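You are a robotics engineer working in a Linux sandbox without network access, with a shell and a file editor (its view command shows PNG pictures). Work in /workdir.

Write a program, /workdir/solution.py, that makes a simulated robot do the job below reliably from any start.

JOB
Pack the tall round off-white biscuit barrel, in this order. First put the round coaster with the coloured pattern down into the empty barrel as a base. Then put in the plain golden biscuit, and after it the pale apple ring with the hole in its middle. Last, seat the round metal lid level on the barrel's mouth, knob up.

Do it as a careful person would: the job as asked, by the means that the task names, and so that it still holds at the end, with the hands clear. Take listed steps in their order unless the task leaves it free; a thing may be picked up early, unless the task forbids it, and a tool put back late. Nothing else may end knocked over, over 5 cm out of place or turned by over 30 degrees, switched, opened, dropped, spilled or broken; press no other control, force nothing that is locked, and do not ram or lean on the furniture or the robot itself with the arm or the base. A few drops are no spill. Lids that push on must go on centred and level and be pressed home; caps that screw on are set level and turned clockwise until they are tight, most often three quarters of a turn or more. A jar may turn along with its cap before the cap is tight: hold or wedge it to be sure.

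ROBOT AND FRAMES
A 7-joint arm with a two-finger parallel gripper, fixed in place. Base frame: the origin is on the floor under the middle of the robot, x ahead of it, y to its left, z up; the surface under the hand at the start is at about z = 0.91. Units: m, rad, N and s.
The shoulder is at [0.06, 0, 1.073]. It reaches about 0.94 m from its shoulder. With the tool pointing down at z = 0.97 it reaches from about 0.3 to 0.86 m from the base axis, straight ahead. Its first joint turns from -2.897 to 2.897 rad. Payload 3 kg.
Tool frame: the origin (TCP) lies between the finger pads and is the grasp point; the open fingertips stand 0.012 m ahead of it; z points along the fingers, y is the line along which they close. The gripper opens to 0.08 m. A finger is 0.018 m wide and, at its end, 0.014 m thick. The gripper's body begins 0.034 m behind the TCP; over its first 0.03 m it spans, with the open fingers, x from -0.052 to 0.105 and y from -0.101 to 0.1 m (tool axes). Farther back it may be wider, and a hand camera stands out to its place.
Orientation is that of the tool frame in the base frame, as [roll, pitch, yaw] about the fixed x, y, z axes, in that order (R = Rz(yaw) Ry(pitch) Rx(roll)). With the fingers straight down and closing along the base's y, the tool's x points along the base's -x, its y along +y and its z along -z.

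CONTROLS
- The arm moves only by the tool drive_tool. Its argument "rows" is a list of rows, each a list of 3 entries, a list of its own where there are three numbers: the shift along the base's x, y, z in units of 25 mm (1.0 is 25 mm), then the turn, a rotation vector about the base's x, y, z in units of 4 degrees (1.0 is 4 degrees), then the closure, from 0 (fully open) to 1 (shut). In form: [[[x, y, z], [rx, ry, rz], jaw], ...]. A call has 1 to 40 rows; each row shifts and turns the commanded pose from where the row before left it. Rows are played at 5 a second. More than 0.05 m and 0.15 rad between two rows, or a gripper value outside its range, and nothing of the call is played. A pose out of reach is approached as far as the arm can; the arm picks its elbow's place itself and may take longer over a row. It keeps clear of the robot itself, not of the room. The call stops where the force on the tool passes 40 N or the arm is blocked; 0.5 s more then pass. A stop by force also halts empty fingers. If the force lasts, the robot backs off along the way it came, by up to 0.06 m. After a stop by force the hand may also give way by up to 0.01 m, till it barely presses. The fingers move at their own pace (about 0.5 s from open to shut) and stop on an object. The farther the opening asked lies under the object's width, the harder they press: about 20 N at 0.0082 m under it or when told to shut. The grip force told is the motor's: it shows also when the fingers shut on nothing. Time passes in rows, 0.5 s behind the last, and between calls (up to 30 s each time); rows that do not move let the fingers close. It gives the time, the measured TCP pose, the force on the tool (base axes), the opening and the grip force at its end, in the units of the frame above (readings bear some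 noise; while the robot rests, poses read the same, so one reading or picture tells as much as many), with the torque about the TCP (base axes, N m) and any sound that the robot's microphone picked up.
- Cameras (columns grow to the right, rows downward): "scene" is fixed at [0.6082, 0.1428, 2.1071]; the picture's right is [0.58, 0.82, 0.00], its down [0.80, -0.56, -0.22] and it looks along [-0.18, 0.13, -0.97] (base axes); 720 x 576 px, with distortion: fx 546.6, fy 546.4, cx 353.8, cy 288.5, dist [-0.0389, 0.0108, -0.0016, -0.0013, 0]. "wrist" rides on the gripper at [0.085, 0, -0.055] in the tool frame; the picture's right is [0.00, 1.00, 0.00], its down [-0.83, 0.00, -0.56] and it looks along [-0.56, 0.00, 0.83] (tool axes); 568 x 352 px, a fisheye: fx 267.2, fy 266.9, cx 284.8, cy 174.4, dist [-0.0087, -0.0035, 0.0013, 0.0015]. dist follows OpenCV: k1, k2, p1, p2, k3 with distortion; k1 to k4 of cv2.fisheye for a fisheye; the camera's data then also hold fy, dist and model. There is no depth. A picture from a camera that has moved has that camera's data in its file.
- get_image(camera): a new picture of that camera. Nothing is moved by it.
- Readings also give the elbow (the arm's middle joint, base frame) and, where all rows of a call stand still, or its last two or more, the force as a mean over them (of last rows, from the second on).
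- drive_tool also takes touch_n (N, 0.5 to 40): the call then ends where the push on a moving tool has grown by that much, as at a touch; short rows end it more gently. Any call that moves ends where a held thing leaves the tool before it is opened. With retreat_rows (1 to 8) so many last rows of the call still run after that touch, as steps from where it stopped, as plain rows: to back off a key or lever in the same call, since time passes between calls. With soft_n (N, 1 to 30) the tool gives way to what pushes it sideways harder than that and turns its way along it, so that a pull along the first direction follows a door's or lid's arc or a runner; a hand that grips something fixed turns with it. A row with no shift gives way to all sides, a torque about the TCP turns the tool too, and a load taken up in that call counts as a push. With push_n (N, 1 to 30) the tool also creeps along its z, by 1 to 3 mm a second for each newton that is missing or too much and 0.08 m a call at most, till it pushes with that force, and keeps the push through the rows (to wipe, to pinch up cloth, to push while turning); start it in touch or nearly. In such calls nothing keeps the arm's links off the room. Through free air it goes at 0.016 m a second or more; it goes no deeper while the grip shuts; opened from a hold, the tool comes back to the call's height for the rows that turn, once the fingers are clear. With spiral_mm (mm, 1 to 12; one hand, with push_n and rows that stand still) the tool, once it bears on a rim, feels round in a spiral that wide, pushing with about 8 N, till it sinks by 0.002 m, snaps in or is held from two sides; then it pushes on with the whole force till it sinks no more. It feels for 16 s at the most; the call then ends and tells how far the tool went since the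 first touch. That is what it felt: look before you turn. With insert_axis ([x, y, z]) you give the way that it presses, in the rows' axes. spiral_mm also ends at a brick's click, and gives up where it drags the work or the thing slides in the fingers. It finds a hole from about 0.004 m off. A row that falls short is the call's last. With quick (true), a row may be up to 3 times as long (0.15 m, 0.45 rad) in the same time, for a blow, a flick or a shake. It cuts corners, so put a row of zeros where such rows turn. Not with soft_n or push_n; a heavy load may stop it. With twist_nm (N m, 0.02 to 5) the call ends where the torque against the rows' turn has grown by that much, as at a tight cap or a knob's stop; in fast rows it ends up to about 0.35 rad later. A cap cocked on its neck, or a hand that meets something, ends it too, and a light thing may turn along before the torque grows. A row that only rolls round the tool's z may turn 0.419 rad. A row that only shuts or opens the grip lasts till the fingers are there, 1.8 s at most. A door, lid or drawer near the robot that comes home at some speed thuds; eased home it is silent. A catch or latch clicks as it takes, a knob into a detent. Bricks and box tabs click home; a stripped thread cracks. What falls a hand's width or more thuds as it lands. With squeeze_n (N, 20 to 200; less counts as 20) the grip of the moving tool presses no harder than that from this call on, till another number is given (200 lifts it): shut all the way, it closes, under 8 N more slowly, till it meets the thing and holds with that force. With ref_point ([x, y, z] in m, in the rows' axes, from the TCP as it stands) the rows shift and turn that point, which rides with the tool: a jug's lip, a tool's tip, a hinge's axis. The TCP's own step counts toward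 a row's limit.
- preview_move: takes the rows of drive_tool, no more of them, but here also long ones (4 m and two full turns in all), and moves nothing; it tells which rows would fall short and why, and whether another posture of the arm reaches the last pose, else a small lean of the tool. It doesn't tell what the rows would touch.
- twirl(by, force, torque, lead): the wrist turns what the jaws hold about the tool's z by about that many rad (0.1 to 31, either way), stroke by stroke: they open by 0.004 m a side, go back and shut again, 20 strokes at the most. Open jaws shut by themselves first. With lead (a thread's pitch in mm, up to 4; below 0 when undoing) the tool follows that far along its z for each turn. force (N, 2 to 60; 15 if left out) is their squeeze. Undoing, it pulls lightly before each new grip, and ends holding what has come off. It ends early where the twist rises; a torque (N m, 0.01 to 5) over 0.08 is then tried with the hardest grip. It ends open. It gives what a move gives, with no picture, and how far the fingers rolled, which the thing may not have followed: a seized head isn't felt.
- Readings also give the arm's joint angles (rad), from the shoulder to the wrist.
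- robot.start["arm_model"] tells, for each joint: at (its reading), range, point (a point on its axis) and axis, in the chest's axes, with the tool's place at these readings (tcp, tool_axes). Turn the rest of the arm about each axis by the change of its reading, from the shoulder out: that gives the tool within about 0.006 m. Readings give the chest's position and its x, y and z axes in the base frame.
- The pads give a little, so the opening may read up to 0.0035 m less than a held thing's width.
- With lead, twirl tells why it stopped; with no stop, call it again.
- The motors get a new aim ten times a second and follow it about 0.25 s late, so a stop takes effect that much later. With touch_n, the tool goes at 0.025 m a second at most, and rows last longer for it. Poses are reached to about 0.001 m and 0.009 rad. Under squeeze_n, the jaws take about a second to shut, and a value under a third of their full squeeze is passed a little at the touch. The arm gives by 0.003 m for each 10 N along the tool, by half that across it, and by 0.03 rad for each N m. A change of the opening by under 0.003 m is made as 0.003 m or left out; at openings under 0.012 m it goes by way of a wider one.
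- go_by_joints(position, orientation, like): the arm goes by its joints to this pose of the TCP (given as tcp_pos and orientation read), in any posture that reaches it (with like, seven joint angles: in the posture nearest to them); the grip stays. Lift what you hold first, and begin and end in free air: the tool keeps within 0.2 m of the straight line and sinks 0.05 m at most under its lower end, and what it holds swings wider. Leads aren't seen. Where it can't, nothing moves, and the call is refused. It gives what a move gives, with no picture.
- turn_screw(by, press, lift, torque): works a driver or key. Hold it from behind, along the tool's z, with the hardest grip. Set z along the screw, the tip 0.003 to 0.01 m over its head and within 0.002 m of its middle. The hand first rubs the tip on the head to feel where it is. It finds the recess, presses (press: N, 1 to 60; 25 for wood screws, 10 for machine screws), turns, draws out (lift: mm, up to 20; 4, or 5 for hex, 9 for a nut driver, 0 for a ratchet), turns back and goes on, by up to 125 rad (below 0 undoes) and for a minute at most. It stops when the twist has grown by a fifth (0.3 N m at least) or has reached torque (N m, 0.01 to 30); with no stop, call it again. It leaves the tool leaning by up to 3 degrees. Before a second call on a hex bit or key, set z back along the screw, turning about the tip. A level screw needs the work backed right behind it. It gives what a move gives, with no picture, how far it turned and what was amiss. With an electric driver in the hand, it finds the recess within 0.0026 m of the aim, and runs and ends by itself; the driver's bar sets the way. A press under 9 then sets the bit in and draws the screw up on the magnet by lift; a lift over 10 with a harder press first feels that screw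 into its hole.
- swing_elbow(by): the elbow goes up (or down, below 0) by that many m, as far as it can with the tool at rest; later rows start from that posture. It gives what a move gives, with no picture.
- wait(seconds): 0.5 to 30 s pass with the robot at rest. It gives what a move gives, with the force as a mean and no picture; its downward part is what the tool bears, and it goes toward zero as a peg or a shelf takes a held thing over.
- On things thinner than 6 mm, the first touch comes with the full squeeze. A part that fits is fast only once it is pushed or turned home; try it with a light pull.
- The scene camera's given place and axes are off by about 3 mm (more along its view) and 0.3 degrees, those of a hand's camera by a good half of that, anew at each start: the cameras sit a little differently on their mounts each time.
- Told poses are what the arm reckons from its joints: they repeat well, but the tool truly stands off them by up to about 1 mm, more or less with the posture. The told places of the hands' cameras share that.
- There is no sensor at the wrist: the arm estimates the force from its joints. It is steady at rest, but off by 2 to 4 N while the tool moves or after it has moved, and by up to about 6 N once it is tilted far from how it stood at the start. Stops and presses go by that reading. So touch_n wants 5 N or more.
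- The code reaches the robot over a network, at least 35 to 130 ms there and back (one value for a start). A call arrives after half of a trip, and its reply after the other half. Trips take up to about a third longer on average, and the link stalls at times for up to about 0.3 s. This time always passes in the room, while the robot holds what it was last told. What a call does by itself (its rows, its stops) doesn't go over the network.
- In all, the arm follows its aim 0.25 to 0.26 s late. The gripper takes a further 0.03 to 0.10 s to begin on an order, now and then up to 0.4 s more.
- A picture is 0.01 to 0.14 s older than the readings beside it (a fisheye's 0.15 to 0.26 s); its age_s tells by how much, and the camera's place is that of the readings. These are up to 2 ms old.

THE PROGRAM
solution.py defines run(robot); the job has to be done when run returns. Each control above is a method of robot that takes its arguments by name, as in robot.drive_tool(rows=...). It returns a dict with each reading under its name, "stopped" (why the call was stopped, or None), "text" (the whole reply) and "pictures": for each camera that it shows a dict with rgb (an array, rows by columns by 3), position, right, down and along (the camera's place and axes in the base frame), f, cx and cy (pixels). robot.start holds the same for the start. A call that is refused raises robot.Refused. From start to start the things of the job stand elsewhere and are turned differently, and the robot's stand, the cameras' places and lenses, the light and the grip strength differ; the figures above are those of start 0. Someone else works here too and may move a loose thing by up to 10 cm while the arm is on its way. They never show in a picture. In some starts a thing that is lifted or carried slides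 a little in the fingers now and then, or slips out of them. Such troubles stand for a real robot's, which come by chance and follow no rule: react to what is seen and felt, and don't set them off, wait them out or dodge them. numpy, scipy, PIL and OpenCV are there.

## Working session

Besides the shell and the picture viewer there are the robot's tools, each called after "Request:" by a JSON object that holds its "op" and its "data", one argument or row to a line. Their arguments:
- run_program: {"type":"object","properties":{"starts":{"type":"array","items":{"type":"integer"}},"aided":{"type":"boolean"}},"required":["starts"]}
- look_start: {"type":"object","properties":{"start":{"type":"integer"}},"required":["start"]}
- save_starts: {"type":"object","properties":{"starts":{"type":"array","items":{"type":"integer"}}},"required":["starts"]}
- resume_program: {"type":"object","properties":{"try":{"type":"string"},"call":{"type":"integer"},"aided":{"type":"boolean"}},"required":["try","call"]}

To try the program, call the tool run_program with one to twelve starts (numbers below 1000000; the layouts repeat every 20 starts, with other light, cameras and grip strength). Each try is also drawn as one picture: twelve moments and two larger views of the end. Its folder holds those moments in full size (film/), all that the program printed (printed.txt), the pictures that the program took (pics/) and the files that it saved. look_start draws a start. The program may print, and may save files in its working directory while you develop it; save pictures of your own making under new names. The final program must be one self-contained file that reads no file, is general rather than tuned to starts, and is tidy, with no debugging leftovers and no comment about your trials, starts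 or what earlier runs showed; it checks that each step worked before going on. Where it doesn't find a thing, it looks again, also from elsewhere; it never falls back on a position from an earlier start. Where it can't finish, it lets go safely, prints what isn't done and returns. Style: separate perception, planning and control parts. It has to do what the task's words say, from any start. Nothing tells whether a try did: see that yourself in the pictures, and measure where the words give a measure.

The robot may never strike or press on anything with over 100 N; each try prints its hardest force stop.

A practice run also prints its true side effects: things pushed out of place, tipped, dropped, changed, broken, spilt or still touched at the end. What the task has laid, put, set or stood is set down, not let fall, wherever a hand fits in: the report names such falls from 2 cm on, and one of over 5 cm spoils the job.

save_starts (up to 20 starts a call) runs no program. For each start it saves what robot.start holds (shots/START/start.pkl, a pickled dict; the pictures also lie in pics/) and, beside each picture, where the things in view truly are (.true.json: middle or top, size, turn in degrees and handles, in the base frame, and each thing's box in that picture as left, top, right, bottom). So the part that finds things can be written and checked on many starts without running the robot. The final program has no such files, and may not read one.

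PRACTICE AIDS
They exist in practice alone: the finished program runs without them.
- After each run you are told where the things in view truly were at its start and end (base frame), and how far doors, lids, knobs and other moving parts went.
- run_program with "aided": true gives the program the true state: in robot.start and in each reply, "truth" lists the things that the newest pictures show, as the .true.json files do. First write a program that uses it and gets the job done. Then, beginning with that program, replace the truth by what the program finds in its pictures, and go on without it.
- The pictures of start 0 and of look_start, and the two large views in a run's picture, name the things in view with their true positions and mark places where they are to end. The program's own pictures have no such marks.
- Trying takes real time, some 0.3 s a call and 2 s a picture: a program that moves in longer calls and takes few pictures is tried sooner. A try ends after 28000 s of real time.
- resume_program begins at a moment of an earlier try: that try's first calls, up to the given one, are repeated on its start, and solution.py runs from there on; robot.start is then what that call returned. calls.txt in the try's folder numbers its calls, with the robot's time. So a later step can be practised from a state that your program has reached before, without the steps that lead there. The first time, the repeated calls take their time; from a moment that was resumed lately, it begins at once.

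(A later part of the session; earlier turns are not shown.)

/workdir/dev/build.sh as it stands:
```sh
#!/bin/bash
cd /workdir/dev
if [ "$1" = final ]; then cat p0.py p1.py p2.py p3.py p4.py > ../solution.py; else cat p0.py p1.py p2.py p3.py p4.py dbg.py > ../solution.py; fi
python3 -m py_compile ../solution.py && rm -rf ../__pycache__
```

```bash
cd /workdir/dev; cat p3.py p4.py
```

```text
# =============================================================================
# Control
# =============================================================================

ROW_SHIFT, ROW_TURN, MOST_ROWS = 0.025, np.radians(4), 40
FAST, SLOW, CREEP = 0.035, 0.008, 0.002     # metres per row
LEAST_SQUEEZE, FULL_SQUEEZE = 20, 200
LIGHT_HOLD = 4.0                            # newtons, for food


class Setback(Exception):
    """A step did not go as planned; it may be tried again."""


class Arm:
    """The arm and gripper, and the thing that they hold."""

    def __init__(self, robot):
        self.robot = robot
        self.jaw = 0.0
        self.load = None
        self._note(robot.start)

    def _note(self, reply):
        self.pose = Pose.from_axes(reply["tcp_pos"], Rotation.from_euler("xyz", reply["orientation"]).as_matrix())
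        self.width, self.squeeze = reply["width"], reply["gripper_force"]
        return reply["stopped"]

    def _drive(self, rows, **options):
        for first in range(0, len(rows), MOST_ROWS):
            try:
                stopped = self._note(self.robot.drive_tool(rows=rows[first:first + MOST_ROWS], **options))
            except self.robot.Refused as refusal:
                raise Setback(f"a move was refused ({refusal})") from refusal
            if stopped:
                return stopped
        return None

    def _rows(self, goal, pace):
        swing = abs(goal.heading - self.pose.heading) + np.linalg.norm(goal.lean - self.pose.lean)
        count = int(max(np.linalg.norm(goal.point - self.pose.point) / pace, swing / 0.12)) + 1
        path = [self.pose.blend(goal, k / count) for k in range(count + 1)]
        return [[((b.point - a.point) / ROW_SHIFT).tolist(),
                 (Rotation.from_matrix(b.axes @ a.axes.T).as_rotvec() / ROW_TURN).tolist(), self.jaw]
                for a, b in zip(path, path[1:])]

    def move(self, goal, pace=FAST, **options):
        stopped = self._drive(self._rows(goal, pace), **options)
        self.check_load()
        if stopped:
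            raise Setback("the arm was stopped on its way")

    def feel(self, goal, force, pace=CREEP):
        """Go towards the goal until the hand meets something; tell whether it did."""
        stopped = self._drive(self._rows(goal, pace), touch_n=force)
        self.check_load()
        return stopped is not None

    def _set_jaws(self, opening, **options):
        self.jaw = float(np.clip(1 - opening / JAW_SPAN, 0.0, 1.0))
        self._drive([[[0, 0, 0], [0, 0, 0], self.jaw]] * (3 if opening else 5), **options)

    def open(self, opening=JAW_SPAN):
        self.load = None
        self._set_jaws(opening)

    def grip(self, shape, foot, width):
        """Close on the thing and check that the jaws stop at about the given width.

        Food is closed on in small steps, and only until it is lightly held.
        """
        if shape in FOOD:
            for opening in width + np.arange(0.007, -0.01, -0.0031):
                self._set_jaws(opening, squeeze_n=LEAST_SQUEEZE)
                if self.squeeze > LIGHT_HOLD:
                    break
        else:
            self._set_jaws(0.0, squeeze_n=FULL_SQUEEZE)
        if self.squeeze < LIGHT_HOLD or not max(width - 0.008, 0.002) < self.width < width + 0.005:
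            raise Setback(f"the jaws did not get hold of the {shape.name}")
        self.load = Load(shape, self.pose, self.width, self.pose.local(body_points(shape, foot)))

    def check_load(self):
        if self.load and (self.width < 0.5 * self.load.width or self.squeeze < 0.25 * LIGHT_HOLD):
            name = self.load.shape.name
            self.open()
            raise Setback(f"the {name} slipped out of the fingers")

    def clear_height(self, pose):
        """The height at which the hand, turned as in the pose, and its load clear the barrel."""
        if not self.load:
            return CLEAR_Z
        return RIM_Z + 0.028 - (self.load.points @ pose.axes[2]).min()

    def look(self, camera="wrist"):
        view = View(self.robot.get_image(camera=camera)["pictures"][camera])
        if camera == "wrist":
            view.hide_hand(self.pose, self.width)
            if self.load and self.load.shape is not LID:
                view.hide(self.pose.carry(self.load.points))
        return view


@dataclass(frozen=True)
class Load:
    """A held thing: the pose and opening at the grip, and its body in the tool frame."""
    shape: Shape
    taken_at: Pose
    width: float
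    points: np.ndarray


# =============================================================================
# The job
# =============================================================================

ATTEMPTS = 6
PRESS_OPENING, PINCH_OPENING = 0.016, 0.04


class Missing(Setback):
    """A thing is nowhere to be seen on the counter."""


class Job:
    def __init__(self, robot):
        self.arm = Arm(robot)
        self.room = None
        self.floor = None
        self.lifted = set()
        self.released = set()

    # ---- getting about -------------------------------------------------------

    def travel(self, goal):
        """Rise, then go over everything on the counter to the goal, or to above it."""
        arm, room = self.arm, self.room
        level = max(goal.point[2], TRAVEL_Z, arm.clear_height(goal))
        for z in (arm.clear_height(arm.pose), level):
            if arm.pose.point[2] < z - 0.005:
                arm.move(room.passing(arm.pose, z))
        arm.move(room.passing(goal, level))

    def descend(self, goal):
        """Come down on the goal from above, stopping at any touch."""
        self.travel(goal)
        self.arm.move(self.room.passing(goal, CLEAR_Z))
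        self.arm.move(goal, SLOW, touch_n=8)

    # ---- keeping track of things ---------------------------------------------

    def search(self, view, shape, near=None):
        """The thing's foot on the counter, or None.

        What lies in the barrel does not count, and the lid looks like the barrel's floor.
        """
        places, other = self.room.places, LID if shape is BARREL else BARREL
        if other in places:
            view = view.without([body_points(other, places[other])])
        return find_thing(view, shape, self.room.edge, near)

    def take_stock(self):
        """Find the counter's edge and, roughly, whatever shows of the things."""
        view = View(self.arm.robot.start["pictures"]["scene"])
        edge = find_edge(view) or find_edge(self.arm.look("scene")) or find_edge(self.arm.look())
        if edge is None:
            pose = self.arm.pose
            self.arm.move(replace(pose, point=turn(0.4 * UP) @ pose.point, heading=pose.heading + 0.4))
            raise Setback("the counter's edge is not in sight")
        self.room = Room(edge)
        for shape in THINGS:
            foot = self.search(view, shape)
            if foot is not None:
                self.room.places[shape] = foot

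    def overlook(self, shape, place, slant):
        """Look down on the place; note the thing and its surroundings if it is there."""
        room = self.room
        self.travel(plan_look(room, place, slant))
        view = self.arm.look()
        for other, last in room.places.items():
            if confirm_thing(view, other, last, 0.015) is None:
                moved = self.search(view, other, last)
                room.places[other] = last if moved is None else moved
        foot = self.search(view, shape, place)
        if foot is None:
            return None
        room.places[shape] = foot
        room.clutter = find_clutter(view, room.edge, foot, room.places)
        return view

    def hints(self, shape):
        """Places at which the thing may be: where it was, then wherever it shows."""
        if shape in self.room.places:
            yield self.room.places.pop(shape)
        for pose in plan_survey(self.room):
            for camera in ("wrist", "scene"):
                self.travel(pose)
                foot = self.search(self.arm.look(camera), shape)
                if foot is not None:
                    yield foot

    def locate(self, shape, slants=(0.0, 1.0, -1.0)):
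        for place in self.hints(shape):
            for slant in slants:
                view = self.overlook(shape, place, slant)
                if view:
                    return view
        raise Missing(f"the {shape.name} is not to be seen on the counter")

    def recheck(self, shape, tolerance):
        """Make sure, from where the hand is, that the thing is still at its noted place."""
        expected = self.room.places[shape]
        view = self.arm.look()
        foot = confirm_thing(view, shape, expected)
        if foot is None or gap(foot, expected) > tolerance:
            raise Setback(f"the {shape.name} is no longer where it was")
        self.room.places[shape] = foot
        return view

    def centre_over_barrel(self, plan):
        """Go to the pose that `plan` gives for the barrel's place, until that place holds."""
        places = self.room.places
        for _ in range(5):
            if BARREL not in places:
                self.locate(BARREL)
            self.travel(plan())
            view, expected = self.arm.look(), places.pop(BARREL)
            foot = confirm_thing(view, BARREL, expected, 0.012)
            if foot is None:
                foot = self.search(view, BARREL, expected)
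            if foot is not None:
                places[BARREL] = foot
                if gap(foot, expected) < 0.004:
                    return view
        raise Setback("the barrel's place is unclear")

    # ---- taking and leaving --------------------------------------------------

    def touch_down(self, shape, pose, height, opening):
        """Set the fingertips down at the pose, which goes with the thing's place."""
        arm = self.arm
        self.travel(pose)
        if abs(arm.width - opening) > 0.003:
            arm.open(opening)
        hover = (height + 0.018) * UP
        self.descend(pose.shifted(hover))
        planned = self.room.places[shape]
        self.recheck(shape, 0.015)
        pose = pose.shifted(self.room.places[shape] - planned)
        arm.move(pose.shifted(hover - 0.01 * UP), SLOW)
        touched = arm.feel(pose.shifted(-0.008 * UP), 5)
        if not touched or abs(arm.pose.point[2] - pose.point[2]) > 0.0045:
            raise Setback(f"the fingers did not come to rest as expected at the {shape.name}")
        return self.recheck(shape, 0.006)

    def take_from_above(self, shape, pose, height, width):
        arm = self.arm
        self.touch_down(shape, pose, height, JAW_SPAN)
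        arm.move(arm.pose.shifted(0.0015 * UP))
        try:
            arm.grip(shape, self.room.places[shape], width)
        except Setback:
            arm.open()
            raise

    def lift(self):
        shape = self.arm.load.shape
        self.lifted.add(shape)
        del self.room.places[shape]
        self.arm.move(self.arm.pose.shifted(0.03 * UP), SLOW)

    def put_back(self):
        """Set the held thing down where it was taken from."""
        arm, load = self.arm, self.arm.load
        self.travel(load.taken_at)
        arm.feel(load.taken_at.shifted(-0.002 * UP), 7, SLOW)
        self.room.places[load.shape] = at_height(load.taken_at.carry(load.points).mean(0), COUNTER_Z)
        self.let_go()

    def let_go(self):
        """Open, draw the fingers back along themselves and stand the hand up."""
        arm = self.arm
        sideways = np.linalg.norm(arm.pose.lean) > 1.0
        arm.open(PINCH_OPENING if sideways else JAW_SPAN)
        if sideways:
            arm.move(arm.pose.shifted(-0.05 * unit(arm.pose.lean)), SLOW)
            arm.move(arm.pose.raised(TRAVEL_Z))
            arm.move(replace(arm.pose, lean=np.zeros(3)))

    # ---- the coaster ---------------------------------------------------------

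    def perch_coaster(self):
        """Draw the coaster to the counter's edge until it overhangs."""
        arm, room = self.arm, self.room
        for _ in range(4):
            view = self.locate(COASTER, (1.7, 0.0, -1.5))
            coaster = room.places[COASTER]
            if room.edge.depth(view.position) > 0.01:
                room.edge = fit_edge(view, room.edge, room.edge.side(coaster), 0.2) or room.edge
            if room.edge.depth(coaster) < PERCH_DEPTH + 0.005:
                return
            pose, way = plan_drag(room, PRESS_OPENING)
            self.touch_down(COASTER, pose, 0.0, PRESS_OPENING)
            room.places[COASTER] = coaster + way
            arm.move(arm.pose.shifted(way), SLOW, push_n=6)
            arm.move(arm.pose.shifted(0.02 * UP), SLOW)
        raise Setback("the coaster does not follow the fingers to the edge")

    def fetch_coaster(self):
        arm, room = self.arm, self.room
        self.perch_coaster()
        coaster = room.places[COASTER]
        pinch = plan_pinch(room, coaster, pinch_slant(room, coaster))
        before = pinch.shifted(-0.05 * unit(pinch.lean))
        self.travel(replace(before, lean=np.zeros(3)))
        arm.open(PINCH_OPENING)
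        try:
            arm.move(before.raised(TRAVEL_Z))
            arm.move(before.shifted(0.06 * UP))
            arm.move(before, SLOW, touch_n=10)
            if arm.feel(pinch, 8, SLOW):
                arm.move(arm.pose.shifted(-0.002 * unit(pinch.lean)))
            arm.grip(COASTER, coaster, COASTER.high)
            self.lift()
            arm.move(arm.pose.raised(COASTER_CARRY_Z))
        except Setback:
            if not arm.load:
                self.let_go()
            raise
        over, _ = plan_drop(room, COASTER, 0.0)
        arm.move(over.at(room.edge.point(0.08, room.edge.side(coaster), COASTER_CARRY_Z)))

    # ---- the steps -----------------------------------------------------------

    def fetch_flat(self, shape):
        self.locate(shape)
        self.take_from_above(shape, plan_grip(self.room, shape), shape.high, 2 * shape.radius)
        self.lift()

    def drop_in(self, shape):
        arm, room = self.arm, self.room
        lean = lean_of(arm.load.taken_at)
        self.centre_over_barrel(lambda: plan_drop(room, shape, lean)[0])
        over, inside = plan_drop(room, shape, lean)
        arm.move(over, SLOW)
        arm.feel(inside, 6, SLOW)
        if arm.pose.point[2] > inside.point[2] + 0.008:
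            raise Setback(f"the {shape.name} met something at the barrel's mouth")
        self.recheck(BARREL, 0.012)
        arm.open(arm.width + (0.025 if shape is COASTER else 0.008))
        self.released.add(shape)
        arm.move(inside.raised(CLEAR_Z), SLOW)

    def read_floor(self):
        view = self.centre_over_barrel(lambda: plan_view_inside(self.room))
        return barrel_floor(view, self.room.places[BARREL])

    def has_arrived(self, shape):
        """Whether the barrel's floor shows something new of about the thing's size."""
        floor = self.read_floor()
        if changed_area(self.floor, floor) < 0.3 * np.pi * shape.radius ** 2:
            return False
        self.floor = floor
        return True

    def pack(self, shape):
        if not self.arm.load:
            if self.floor is None:
                self.floor = self.read_floor()
            try:
                self.fetch_coaster() if shape is COASTER else self.fetch_flat(shape)
            except Missing:
                if shape in self.lifted and self.has_arrived(shape):
                    return
                if shape not in self.released:
                    raise
                print(f"The {shape.name} was let go inside the barrel and is nowhere else.")
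                self.floor = None
                return
        self.drop_in(shape)
        if not self.has_arrived(shape):
            raise Setback(f"the {shape.name} does not show inside the barrel")

    # ---- the lid -------------------------------------------------------------

    def gauge_lid(self, gauge, guess=None):
        lid = gauge.measure(self.arm.look(), self.arm.pose, guess)
        if lid is None:
            raise Setback("the lid is not where it should be")
        return lid

    def seat_lid(self, gauge):
        """Lower the lid into the mouth. Where it rides on the rim, it tilts the way to go."""
        arm, aim = self.arm, self.room.places[BARREL]
        for _ in range(4):
            seat = plan_seat(arm.pose, self.gauge_lid(gauge), aim)
            arm.move(seat.shifted(0.016 * UP), SLOW)
            if not arm.feel(seat.shifted(-0.008 * UP), 6):
                break
            arm.feel(arm.pose.shifted(-0.01 * UP), 12)
            lid = self.gauge_lid(gauge)
            if is_seated(lid):
                return
            arm.move(seat.shifted(0.018 * UP), SLOW)
            aim = aim + 0.0016 * unit(at_height(lid[1], 0.0))
        raise Setback("the lid does not sink into the barrel's mouth")

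    def close_barrel(self):
        arm, room = self.arm, self.room
        if arm.load:
            self.put_back()
        if LID not in room.places:
            self.locate(LID)
        _, over = plan_lid(room)
        self.centre_over_barrel(lambda: over.at(at_height(room.places[BARREL], over.point[2])))
        barrel = room.places[BARREL]
        self.locate(LID)
        knob, _ = plan_lid(room, [lean_of(over)])
        self.take_from_above(LID, knob, KNOB.high - KNOB.low, 2 * KNOB.radius)
        view = self.recheck(LID, 0.008)
        gauge = LidGauge(view, arm.pose, room.places[LID] + LID.high * UP)
        self.lift()
        self.travel(over.at(at_height(barrel, over.point[2])))
        self.seat_lid(gauge)
        arm.open()
        arm.move(arm.pose.shifted(-0.035 * arm.pose.axes[:, 2]), SLOW)
        if not is_seated(self.gauge_lid(gauge, (at_height(barrel, SEATED_TOP_Z), UP))):
            raise Setback("the lid does not lie level on the barrel")

    def stand_clear(self):
        if self.arm.load:
            self.put_back()
        edge = self.room.edge
        self.travel(self.arm.pose.raised(TRAVEL_Z + 0.04))
        self.travel(within_reach(self.arm.pose.at(edge.point(-0.06, edge.side(self.arm.pose.point), TRAVEL_Z + 0.06))))


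def persevere(step, *arguments):
    """Try the step until it works; tell whether it did."""
    for _ in range(ATTEMPTS):
        try:
            step(*arguments)
            return True
        except Setback as setback:
            print(f"Setback: {setback}.")
    return False


def run(robot):
    job = Job(robot)
    steps = [("find the counter", job.take_stock),
             ("put the coaster into the barrel", job.pack, COASTER),
             ("put in the biscuit", job.pack, BISCUIT),
             ("put in the apple ring", job.pack, RING),
             ("seat the lid", job.close_barrel)]
    while steps and persevere(*steps[0][1:]):
        steps.pop(0)
    if job.room:
        persevere(job.stand_clear)
    if steps:
        print("Not done: " + "; ".join(step[0] for step in steps) + ".")
    else:
        print("The barrel is packed and closed.")
```

```bash
cd /workdir/dev; cat p1.py; cat dbg.py
```

```text
# =============================================================================
# Perception
# =============================================================================

CELL = 0.002
FAINT_STEP = 0.008


@dataclass(frozen=True)
class Edge:
    """The counter's front edge: a line `distance` from the base's axis."""
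    angle: float
    distance: float

    @property
    def inward(self):
        return bearing(self.angle)

    @property
    def left(self):
        return bearing(self.angle + np.pi / 2)

    def depth(self, points):
        return np.asarray(points) @ self.inward - self.distance

    def side(self, points):
        return np.asarray(points) @ self.left

    def point(self, depth, side, z=COUNTER_Z):
        depth, side = np.broadcast_arrays(depth, side)
        return ((self.distance + depth)[..., None] * self.inward
                + side[..., None] * self.left + z * UP)


class View:
    """One picture, read at places in the room.

    Colours are logarithmic (lightness, red-green, yellow-blue), so that
    differences do not depend on exposure or colour cast.
    """

    def __init__(self, picture):
        self.position = np.array(picture["position"], float)
        u, _, vt = np.linalg.svd([picture["right"], picture["down"], picture["along"]])
        self.axes = u @ vt
        self.focal = np.array([picture["f"], picture.get("fy", picture["f"])])
        self.middle = np.array([picture["cx"], picture["cy"]])
        self.lens = np.array(picture.get("dist", np.zeros(5)), float)
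        self.fisheye = picture.get("model") == "fisheye"
        rgb = cv2.GaussianBlur(np.asarray(picture["rgb"], np.float32), (0, 0), 0.7)
        r, g, b = np.moveaxis(np.log(rgb + 8), -1, 0)
        self.colours = np.dstack([(r + g + b) / 3, r - g, (r + g) / 2 - b])
        self.clear = np.ones(r.shape, np.uint8)
        if self.fisheye:
            rows, columns = np.indices(r.shape)
            self.clear[np.hypot(columns - self.middle[0], rows - self.middle[1])
                       > 0.49 * r.shape[1]] = 0

    def project(self, points):
        x, y, z = np.moveaxis((np.asarray(points) - self.position) @ self.axes.T, -1, 0)
        if self.fisheye:
            r = np.hypot(x, y) + 1e-12
            theta = np.minimum(np.arctan2(r, z), 1.5)
            scale = theta * np.polyval([*self.lens[::-1], 1], theta ** 2) / r
            plane = np.stack([x * scale, y * scale], -1)
        else:
            k1, k2, p1, p2, k3 = self.lens
            x, y = (np.clip(v / np.maximum(z, 1e-3), -1.5, 1.5) for v in (x, y))
            r2 = x * x + y * y
            scale = np.polyval([k3, k2, k1, 1], r2)
            plane = np.stack([x * scale + 2 * p1 * x * y + p2 * (r2 + 2 * x * x),
                              y * scale + p1 * (r2 + 2 * y * y) + 2 * p2 * x * y], -1)
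        return plane * self.focal + self.middle

    def read_pixels(self, pixels):
        """Colours at the pixels, and whether each is in clear view."""
        shape = pixels.shape[:-1]
        grid = pixels.reshape(shape[0], -1, 2).astype(np.float32)
        colours = cv2.remap(self.colours, grid, None, cv2.INTER_LINEAR,
                            borderMode=cv2.BORDER_REPLICATE)
        clear = cv2.remap(self.clear, grid, None, cv2.INTER_NEAREST)
        return colours.reshape(*shape, 3), clear.reshape(shape) > 0

    def read(self, points):
        return self.read_pixels(self.project(points))

    def hide(self, points, margin=3):
        """Leave out the part of the picture that a convex body covers."""
        hull = cv2.convexHull(np.round(self.project(points)).astype(np.int32))
        cv2.fillConvexPoly(self.clear, hull, 0)
        cv2.polylines(self.clear, [hull], True, 0, 2 * margin)

    def without(self, bodies, margin=3):
        """The same view, less what the bodies cover."""
        view = copy.copy(self)
        view.clear = self.clear.copy()
        for points in bodies:
            view.hide(points, margin)
        return view

    def hide_hand(self, pose, width):
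        for sign in (-1, 1):
            inner = width / 2
            tip = box_corners((-0.010, 0.010), (sign * inner, sign * (inner + 0.014)),
                              (-0.008, FINGERTIP))
            root = box_corners((-0.011, 0.011), (sign * (inner + 0.008), sign * (inner + 0.028)),
                               (-0.040, -0.024))
            self.hide(pose.carry(np.vstack([tip, root])))
        for y in np.arange(-0.11, 0.11, 0.02):
            self.hide(pose.carry(box_corners((-0.03, 0.02), (y, y + 0.02), (-0.07, -0.034))))


def circle(centre, radius, count=72):
    """Points on level circles; `radius` may be an array, which adds a first axis."""
    spokes = bearing(np.arange(count) * 2 * np.pi / count)
    return np.asarray(centre) + np.asarray(radius)[..., None, None] * spokes


def colour_slopes(colours, blur=1.0):
    """Per cell of a map: size of the colour gradient and its doubled direction."""
    d0 = ndimage.gaussian_filter(colours, (blur, blur, 0), (1, 0, 0))
    d1 = ndimage.gaussian_filter(colours, (blur, blur, 0), (0, 1, 0))
    doubled = ((d0 + 1j * d1) ** 2).sum(-1)
    return np.sqrt(np.abs(doubled)), doubled / (np.abs(doubled) + 1e-12)


def find_edge(view):
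    """The counter's front edge: plain and light beyond it, busy or dark before it."""
    step = 2 * CELL
    x, y = np.meshgrid(np.arange(-0.2, 1.1, step), np.arange(-1.0, 1.0, step), indexing="ij")
    colours, clear = view.read(np.dstack([x, y, np.full_like(x, COUNTER_Z)]))
    slope, _ = colour_slopes(colours)
    smooth = clear & (slope < 0.03) & (np.hypot(x, y) < 1.0)
    if not smooth.any():
        return None
    plain = smooth & (colours[..., 0] > np.percentile(colours[smooth, 0], 85) - 0.6)
    maps = np.dstack([plain, clear & ~plain, clear * np.minimum(slope / 0.08, 1)]).astype(np.float32)
    distances, sides = np.arange(0.25, 0.85, step), np.arange(-0.5, 0.5, 2 * step)
    best, best_score = None, 0.15
    for angle in np.radians(np.arange(-80, 80, 0.5)):
        places = Edge(angle, 0.0).point(distances[:, None], sides)
        cells = ((places[..., 1::-1] - [y[0, 0], x[0, 0]]) / step).astype(np.float32)
        beyond, before, border = np.moveaxis(cv2.remap(maps, cells, None, cv2.INTER_LINEAR), -1, 0)
        score = (beyond[8:] * before[:-8] * border[4:-4]).mean(1)
        if score.max() > best_score:
            best, best_score = Edge(angle, distances[score.argmax() + 4]), score.max()
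    return best and (fit_edge(view, best, 0.0, 0.4) or best)


def steps_across(view, pixels, normals, window):
    """Along each normal, the colour step that is likeliest to be the outline.

    Returns its offset in pixels, how far it can be trusted, and what is in view.
    """
    extent = np.ceil(2 * window.max()) + 3
    offsets = np.arange(-extent, extent + 0.1, 0.5)
    colours, clear = view.read_pixels(pixels[:, None] + offsets[:, None] * normals[:, None])
    steps = np.linalg.norm(ndimage.gaussian_filter(colours, (0.7, 1.6, 0), (0, 1, 0)), axis=-1)
    clear = ndimage.minimum_filter1d(clear, 7, axis=1)
    strength = clear * steps ** 2 / (steps ** 2 + FAINT_STEP ** 2)
    merit = (strength * np.exp(-0.5 * (offsets / window[:, None]) ** 2))[:, 1:-1]
    merit *= (steps[:, 1:-1] >= steps[:, :-2]) & (steps[:, 1:-1] >= steps[:, 2:])
    rows, peak = np.arange(len(pixels)), merit.argmax(1) + 1
    before, top, after = (steps[rows, peak + k] for k in (-1, 0, 1))
    between = np.clip(0.25 * (after - before) / (2 * top - before - after + 1e-9), -0.5, 0.5)
    seen = clear[:, len(offsets) // 2]
    return offsets[peak] + between, seen * strength[rows, peak], seen


def fit_outline(view, outline, values, reach, priors):
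    """Move a modelled outline onto the colour steps in the picture.

    `outline(values)` gives its points and the direction across it at each;
    `reach` is how far off it may be, `priors` how far each value may stray.
    Returns the values, the share of the visible outline that lies on a step,
    and the share that is visible.
    """
    values = start = np.array(values, float)
    stiffness = 1 / np.array(priors) ** 2
    for span in np.geomspace(reach, 0.0015, 5):
        points, across = outline(values)
        pixels = view.project(points)
        along = view.project(points + 1e-4 * np.cross(UP, across)) - pixels
        normals = along[:, ::-1] * [1, -1] / np.linalg.norm(along, axis=1, keepdims=True)
        per_metre = np.abs(((view.project(points + 1e-4 * across) - pixels) * normals).sum(1)) / 1e-4
        window = np.clip(span * per_metre, 1.5, 30.0)
        found, trust, seen = steps_across(view, pixels, normals, window)
        if seen.sum() < 12:
            return values, 0.0, seen.mean()
        slopes = np.stack([((view.project(outline(values + 1e-4 * nudge)[0]) - pixels) * normals).sum(1)
                           for nudge in np.eye(len(values))], 1) / 1e-4
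        change = np.zeros(len(values))
        for scale in (1.0, 0.7, 0.5, 0.4, 0.4):
            spread = np.maximum(scale * window, 0.8)
            weights = trust / (1 + ((found - slopes @ change) / spread) ** 2) ** 2 / spread
            normal = slopes.T @ (weights[:, None] * slopes) + np.diag(stiffness)
            change = np.linalg.solve(normal, slopes.T @ (weights * found) + stiffness * (start - values))
        values = values + change
    on_step = np.abs(found - slopes @ change) < np.maximum(0.0012 * per_metre, 1.0)
    return values, float((trust * on_step).sum() / seen.sum()), float(seen.mean())


def fit_edge(view, edge, side, half_length):
    """The edge made exact round the given place along it, or None."""
    sides = np.linspace(-half_length, half_length, 120)

    def outline(values):
        return (edge.point(values[0] + values[1] * sides, side + sides),
                np.tile(edge.inward, (len(sides), 1)))

    (shift, slant), support, seen = fit_outline(view, outline, [0.0, 0.0], 0.015, [0.05, 0.2])
    if support * seen < 0.3:
        return None
    angle = edge.angle - np.arctan(slant)
    return Edge(angle, float(edge.point(shift, side) @ bearing(angle)))


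def silhouette(view, shape, foot, count=96):
    """The outline that a camera sees of a thing standing at `foot`."""
    spokes = circle(np.zeros(3), 1.0, count)
    facing = spokes @ (view.position - foot) > shape.radius
    radii, heights = np.full(count, shape.radius), np.full(count, shape.high)
    if shape is BARREL:
        radii[facing] -= BARREL_WALL
    elif shape is not LID:  # its side and its top are of one colour
        heights[facing] = shape.low
    return radii[:, None] * spokes + heights[:, None] * UP, spokes


def pattern_middle(view, foot):
    """The coaster's foot, from the point round which its rings of colour are sharpest."""
    rings = circle(COASTER.high * UP, np.arange(0.002, COASTER.radius + 0.005, 0.001), 48)

    def sharpness(place):
        colours, clear = view.read(place + rings)
        steps = np.diff(colours, axis=0) * (clear[1:] & clear[:-1])[..., None]
        return (steps.mean(1) ** 2).sum()

    for span in (np.arange(-4, 5) * 0.0015, np.arange(-2, 3) * 0.0005):
        foot = max((foot + [x, y, 0.0] for x in span for y in span), key=sharpness)
    return foot


def fit_thing(view, shape, foot, reach=0.008):
    """The thing's foot made exact, with the outline's support and visible share.

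    The height is fitted too, as it takes up the error in the camera's own.
    """
    if shape is COASTER:
        foot, reach = pattern_middle(view, foot), 0.003
    points, spokes = silhouette(view, shape, foot)
    fit, support, seen = fit_outline(view, lambda values: (values + points, spokes), foot, reach,
                                     [0.05, 0.05, 0.002])
    return foot if shape is COASTER else at_height(fit, foot[2]), support, seen


def round_places(view, shape, middle, edge, half_depth, half_side, count):
    """Feet at which an outline of the thing's size stands out most, best first."""
    pad = shape.radius + 0.01
    depths = edge.depth(middle) + np.arange(-half_depth - pad, half_depth + pad, CELL)
    sides = edge.side(middle) + np.arange(-half_side - pad, half_side + pad, CELL)
    places = edge.point(depths[:, None], sides, middle[2] + shape.high)
    colours, clear = view.read(places)
    slope, direction = colour_slopes(colours)
    field = direction * slope / (slope + 0.02) * ndimage.minimum_filter(clear, 5)
    span = np.arange(-int(pad / CELL), int(pad / CELL) + 1) * CELL
    offsets = span[:, None] + 1j * span
    band = np.exp(-0.5 * ((np.abs(offsets) - shape.radius) / CELL) ** 2)
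    kernel = band * np.exp(2j * np.angle(offsets)) / band.sum()
    score = sum(cv2.filter2D(part(field).astype(np.float32), -1, part(kernel).astype(np.float32),
                             borderType=cv2.BORDER_CONSTANT) for part in (np.real, np.imag))
    peaks = (score == ndimage.maximum_filter(score, 9)) & (score > 0.1) & (depths[:, None] > -0.01)
    order = np.argsort(-score[peaks])[:count]
    return [at_height(place, middle[2]) for place in places[peaks][order]]


def median_colour(view, points):
    colours, clear = view.read(points)
    return np.median(colours[clear], axis=0) if clear.sum() > 8 else np.full(3, np.nan)


def appearance(view, shape, foot, edge):
    """A thing's colour against the counter round it, and how varied it is."""
    top = foot + shape.high * UP
    around = circle(at_height(foot, COUNTER_Z), shape.radius + np.array([0.015, 0.025, 0.035]))
    counter = median_colour(view, around[edge.depth(around) > 0.005])
    if shape is BARREL:
        face = circle(at_height(foot, BARREL_FLOOR_Z), np.linspace(0.01, 0.066, 8)).reshape(-1, 3)
        share = (top[2] - BARREL_FLOOR_Z) / (view.position[2] - BARREL_FLOOR_Z)
        at_mouth = face + share * (view.position - face)
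        face = face[np.linalg.norm(at_mouth - top, axis=1) < shape.radius - 0.008]
    else:
        face = circle(top, shape.radius * np.linspace(0.45, 0.85, 5)).reshape(-1, 3)
    if len(face) < 20:
        return np.full(3, np.nan), np.nan, np.nan
    colours, clear = view.read(face)
    if clear.sum() < 20:
        return np.full(3, np.nan), np.nan, np.nan
    colour = np.median(colours[clear], axis=0)
    variety = np.median(np.linalg.norm(colours[clear] - colour, axis=1))
    core = median_colour(view, circle(top, np.array([0.002, 0.004]), 12))
    return colour - counter, variety, np.linalg.norm(core - colour)


def looks_like(shape, colour, variety, core):
    light, red, yellow = colour
    if shape is BARREL:
        return light < -0.55 and 0.0 < red < 0.13 and variety < 0.2
    if shape is LID:
        return -1.2 < light < -0.15 and 0.04 < red < 0.25 and yellow < 0.33 and variety < 0.26
    if shape is BISCUIT:
        return -0.9 < light < -0.25 and red > 0.18 and yellow > 0.45 and variety < 0.12
    if shape is RING:
        return abs(light) < 0.3 and red < 0.09 and 0.13 < yellow < 0.35 and variety < 0.12 and core > 0.1
    return -0.65 < light < 0.1 and red < 0.17 and abs(yellow) < 0.12 and variety > 0.12 and core > 0.55


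def confirm_thing(view, shape, foot, reach=0.008):
    """The exact foot of a thing that is expected at `foot`, or None."""
    foot, support, seen = fit_thing(view, shape, foot, reach)
    return foot if support > (0.7 if shape is COASTER else 0.55) and seen > 0.35 else None


def find_thing(view, shape, edge, near=None):
    """The thing's foot, round the given place or anywhere on the counter, or None."""
    if near is None:
        places = round_places(view, shape, edge.point(0.17, 0.0), edge, 0.2, 0.75, 12)
    else:
        places = round_places(view, shape, near, edge, 0.13, 0.13, 5)
    best, best_support = None, 0.45
    for place in places:
        foot, support, seen = fit_thing(view, shape, place)
        if support <= best_support or seen < 0.6:
            continue
        if (shape is BARREL and near is not None and support > 0.65
                or looks_like(shape, *appearance(view, shape, foot, edge))):
            best, best_support = foot, support
    return best


def fit_lid(view, top, normal):
    """The middle and the normal of the lid's top face made exact, and their support."""
    spokes = circle(np.zeros(3), 1.0, 120)
    facing = spokes @ turn(np.cross(UP, normal)).T @ (view.position - top) > LID.radius + 0.004
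    spokes = np.vstack([spokes, spokes[facing]])
    points = LID.radius * spokes
    points[len(facing):, 2] = LID.low - LID.high

    def tilt(values):
        return turn([values[3], values[4], 0.0])

    def outline(values):
        return values[:3] + points @ tilt(values).T, spokes @ tilt(values).T

    values, support, seen = fit_outline(view, outline, [*top, *np.cross(UP, normal)[:2]], 0.006,
                                        [0.01, 0.01, 0.01, 0.1, 0.1])
    return np.array([values[:3], tilt(values) @ UP]), support * (seen > 0.4)


class LidGauge:
    """Measures the lid's top face in space: its middle and its normal.

    One picture of the lid lying level at a known place takes out the camera's errors.
    """

    def __init__(self, view, pose, top):
        fit, support = fit_lid(view, top, UP)
        fit = fit if support > 0.5 else np.array([top, UP])
        self.bias = (fit - [top, UP]) @ pose.axes
        self.held = (fit - [pose.point, np.zeros(3)]) @ pose.axes

    def measure(self, view, pose, guess=None):
        """The lid near the guess, or near where it last was in the hand; or None.

        It may have slid down between the fingers, or swung about them.
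        """
        offset = np.array([pose.point, np.zeros(3)])
        top, normal = self.held @ pose.axes.T + offset if guess is None else guess
        fits = [fit_lid(view, top - slide * UP, turn(swing * pose.axes[:, 1]) @ normal)
                for slide in (0.0, 0.006, 0.012, -0.006) for swing in (0.0, -0.12, 0.12)]
        fit, support = max(fits, key=lambda result: result[1])
        if support < 0.6:
            return None
        self.held = (fit - offset) @ pose.axes
        return fit - self.bias @ pose.axes.T


def is_seated(lid):
    top, normal = lid
    return abs(top[2] - SEATED_TOP_Z) < 0.003 and gap(normal, UP) < np.radians(1.5)


def body_points(shape, foot):
    return np.vstack([circle(foot + z * UP, shape.radius, 24) for z in (0.0, shape.high)])


def find_clutter(view, edge, middle, places):
    """Spots round `middle` at which something other than the job's things may stand.

    Bodies have sharp outlines; the counter and the shadows on it have none.
    """
    view = view.without([body_points(shape, foot + 0.002 * UP) for shape, foot in places.items()], 6)
    sharp = colour_slopes(view.colours, 1.2)[0] - colour_slopes(view.colours, 3.0)[0] > 0.008
    sharp &= ndimage.minimum_filter(view.clear, 5) > 0
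    labels, _ = ndimage.label(sharp, np.ones((3, 3)))
    sharp &= np.bincount(labels.ravel())[labels] >= 25
    span = np.arange(-0.25, 0.25, CELL)
    spots = edge.point(edge.depth(middle) + span[:, None], edge.side(middle) + span, COUNTER_Z + 0.03)
    marked = cv2.remap(sharp.astype(np.uint8), view.project(spots).astype(np.float32), None, cv2.INTER_NEAREST)
    return spots[(marked > 0) & (edge.depth(spots) > 0.03)][:, :2]


def barrel_floor(view, barrel):
    """Colours of the barrel's floor on a grid, and which of them are in view."""
    span = np.arange(-0.064, 0.065, CELL)
    x, y = np.meshgrid(span, span)
    colours, clear = view.read(at_height(barrel, BARREL_FLOOR_Z + 0.01) + np.dstack([x, y, 0 * x]))
    return ndimage.gaussian_filter(colours, (1, 1, 0)), clear & (np.hypot(x, y) < span[-1])


def changed_area(before, after):
    """The area of the barrel's floor that looks different in the two readings."""
    seen = before[1] & after[1]
    if not seen.any():
        return 0.0
    exposure = np.median((after[0] - before[0])[seen], axis=0)
    changes = [np.linalg.norm(after[0] - exposure - np.roll(before[0], (i, j), (0, 1)), axis=-1)
               for i in range(-2, 3) for j in range(-2, 3)]
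    return float((seen & (np.min(changes, axis=0) > 0.13)).sum()) * CELL ** 2


# ---- development only ----
import pickle, inspect
np.set_printoptions(precision=4, suppress=True, linewidth=200)
_LOG = []; _META = []
def note(*a):
    _LOG.append('      NOTE ' + ' '.join(str(x) for x in a))
def _who():
    return '>'.join(f.function for f in inspect.stack(0)[2:9][::-1] if f.function not in ('run', '_run', 'persevere', '_drive', 'call', '<module>', 'main'))
class Spy:
    def __init__(s, r):
        s.r = r; s.start = r.start; s.Refused = r.Refused; s.n = 0; s.last = r.start
    def __getattr__(s, name):
        def call(**kw):
            s.n += 1
            rep = getattr(s.r, name)(**kw)
            if name == 'get_image':
                T = {t['name']: t for t in rep.get('truth', [])}
                _META.append(dict(n=s.n, cam=kw['camera'], who=_who(), pos=s.last['tcp_pos'], ori=s.last['orientation'], width=s.last['width'], truth=T))
                _LOG.append(f"{s.n:3d} PIC {kw['camera']} {_who()} " + ' '.join(f"{k.split()[-1]}{t['centre']}" + (f"tilt{t['tilt']}" if t.get('tilt') else '') for k, t in T.items() if k in ('coaster', 'biscuit', 'apple ring', 'biscuit barrel', 'biscuit barrel lid')))
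            else:
                s.last = rep
                heard = [l for l in rep['text'].split('\n') if l.startswith('heard')]
                opts = {k: v for k, v in kw.items() if k != 'rows'}
                _LOG.append(f"{s.n:3d} [{rep['time_s']:.0f}] {_who()} {opts or ''} p={rep['tcp_pos']} F={rep['force']} w={rep['width']} g={rep['gripper_force']} {(rep['stopped'] or '')[:90]} {heard or ''}")
            return rep
        return call
_run = run
_print = print
def print(*a):
    _LOG.append('      PRINT ' + ' '.join(str(x) for x in a)); _print(*a)
def _wrap(fn):
    def g(*a, **k):
        r = fn(*a, **k)
        if fn.__name__ in ('find_thing', 'confirm_thing'): note(fn.__name__, a[1].name, r)
        elif fn.__name__ == 'measure': note('gauge', None if r is None else r.ravel())
        else: note(fn.__name__, r)
        return r
    return g
for _f in ('find_thing', 'confirm_thing', 'fit_edge', 'plan_grip', 'plan_drag', 'plan_lid', 'changed_area'):
    globals()[_f] = _wrap(globals()[_f])
LidGauge.measure = _wrap(LidGauge.measure)
def run(robot):
    try:
        _run(Spy(robot))
    finally:
        open('log.txt', 'w').write('\n'.join(_LOG) + '\n'); pickle.dump(_META, open('meta.pkl', 'wb'))
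```

```bash
cd /workdir; bash dev/build.sh; ls runs | tail -12; cat dev/lg.sh; cat dev/sm.py
```

```text
015_start7
016_start10
017_start15
018_start15
019_start10
019_start13
019_start14
019_start15
019_start17
019_start18
019_start8
019_start9
#!/bin/bash
# compact log of calls FROM..TO: lg.sh run from to [all]
python3 - "$@" <<'P'
import sys,re
run=sys.argv[1]; a=int(sys.argv[2]); b=int(sys.argv[3]); full=len(sys.argv)>4
n=0; last={}
for l in open(run+'/log.txt'):
    l=l.rstrip(); m=re.match(r' *(\d+) ',l)
    if m: n=int(m.group(1))
    if ' PIC ' in l:
        ts=re.findall(r'(\w+)(\[[^\]]*\](?:tilt\d+)?)',l); ch=[k+v.replace(' ','') for k,v in ts if last.get(k)!=v]; last.update(ts)
        w=l.split(); l=f"{n} PIC{'' if w[2]=='wrist' else ' scene'} {'>'.join(w[3].split('>')[-3:-1])} "+' '.join(ch)
    elif m:
        if not full and not ('stopped' in l or 'heard' in l or '>grip' in l): continue
        l=re.sub(r'\S*>(\w+>\w+) ',r'\1 ',l,count=1); l=re.sub(r'the force on the tool changed.*?(\[.heard.*|$)',r'TOUCH \1',l)
    elif not full and ' None' in l and ('confirm_thing' in l): continue
    if a<=n<=b: print(re.sub(r' +',' ',l.replace('array','').replace('np.float64','').replace('NOTE ','').replace('_thing',''))[:190])
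P
exec(open('/workdir/dev/rp.py').read())
import re
for r in sorted(glob.glob('/workdir/runs/'+sys.argv[1])):
    L=open(r+'/log.txt').read(); M=pickle.load(open(r+'/meta.pkl','rb')); last={}
    for m in M:
        if 'read_floor' in m['who'] or 'close_barrel' in m['who']: last.update(m['truth'])
    b=last.get(N[BARREL]); o=[]
    for sh in (COASTER,BISCUIT,RING):
        t=last.get(N[sh])
        if t and b: o.append('%s r%2.0f z%.0f t%d'%(sh.name[:3],1000*gap(t['centre'],b['centre']),1000*(t['centre'][2]-.91),t['tilt']))
    g=re.findall(r'>grip>_set_jaws.* g=([\d.]+)',L); g=[x for x in g if float(x)>3]
    print(os.path.basename(r),' | '.join(o),'seats',L.count("seat_lid>feel {'touch_n': 6}"),'drags',L.count('push_n'),'grips',' '.join(g),'chg',' '.join(re.findall(r'changed_area (\S{1,6})',L)),'setbacks',L.count('Setback'))
```

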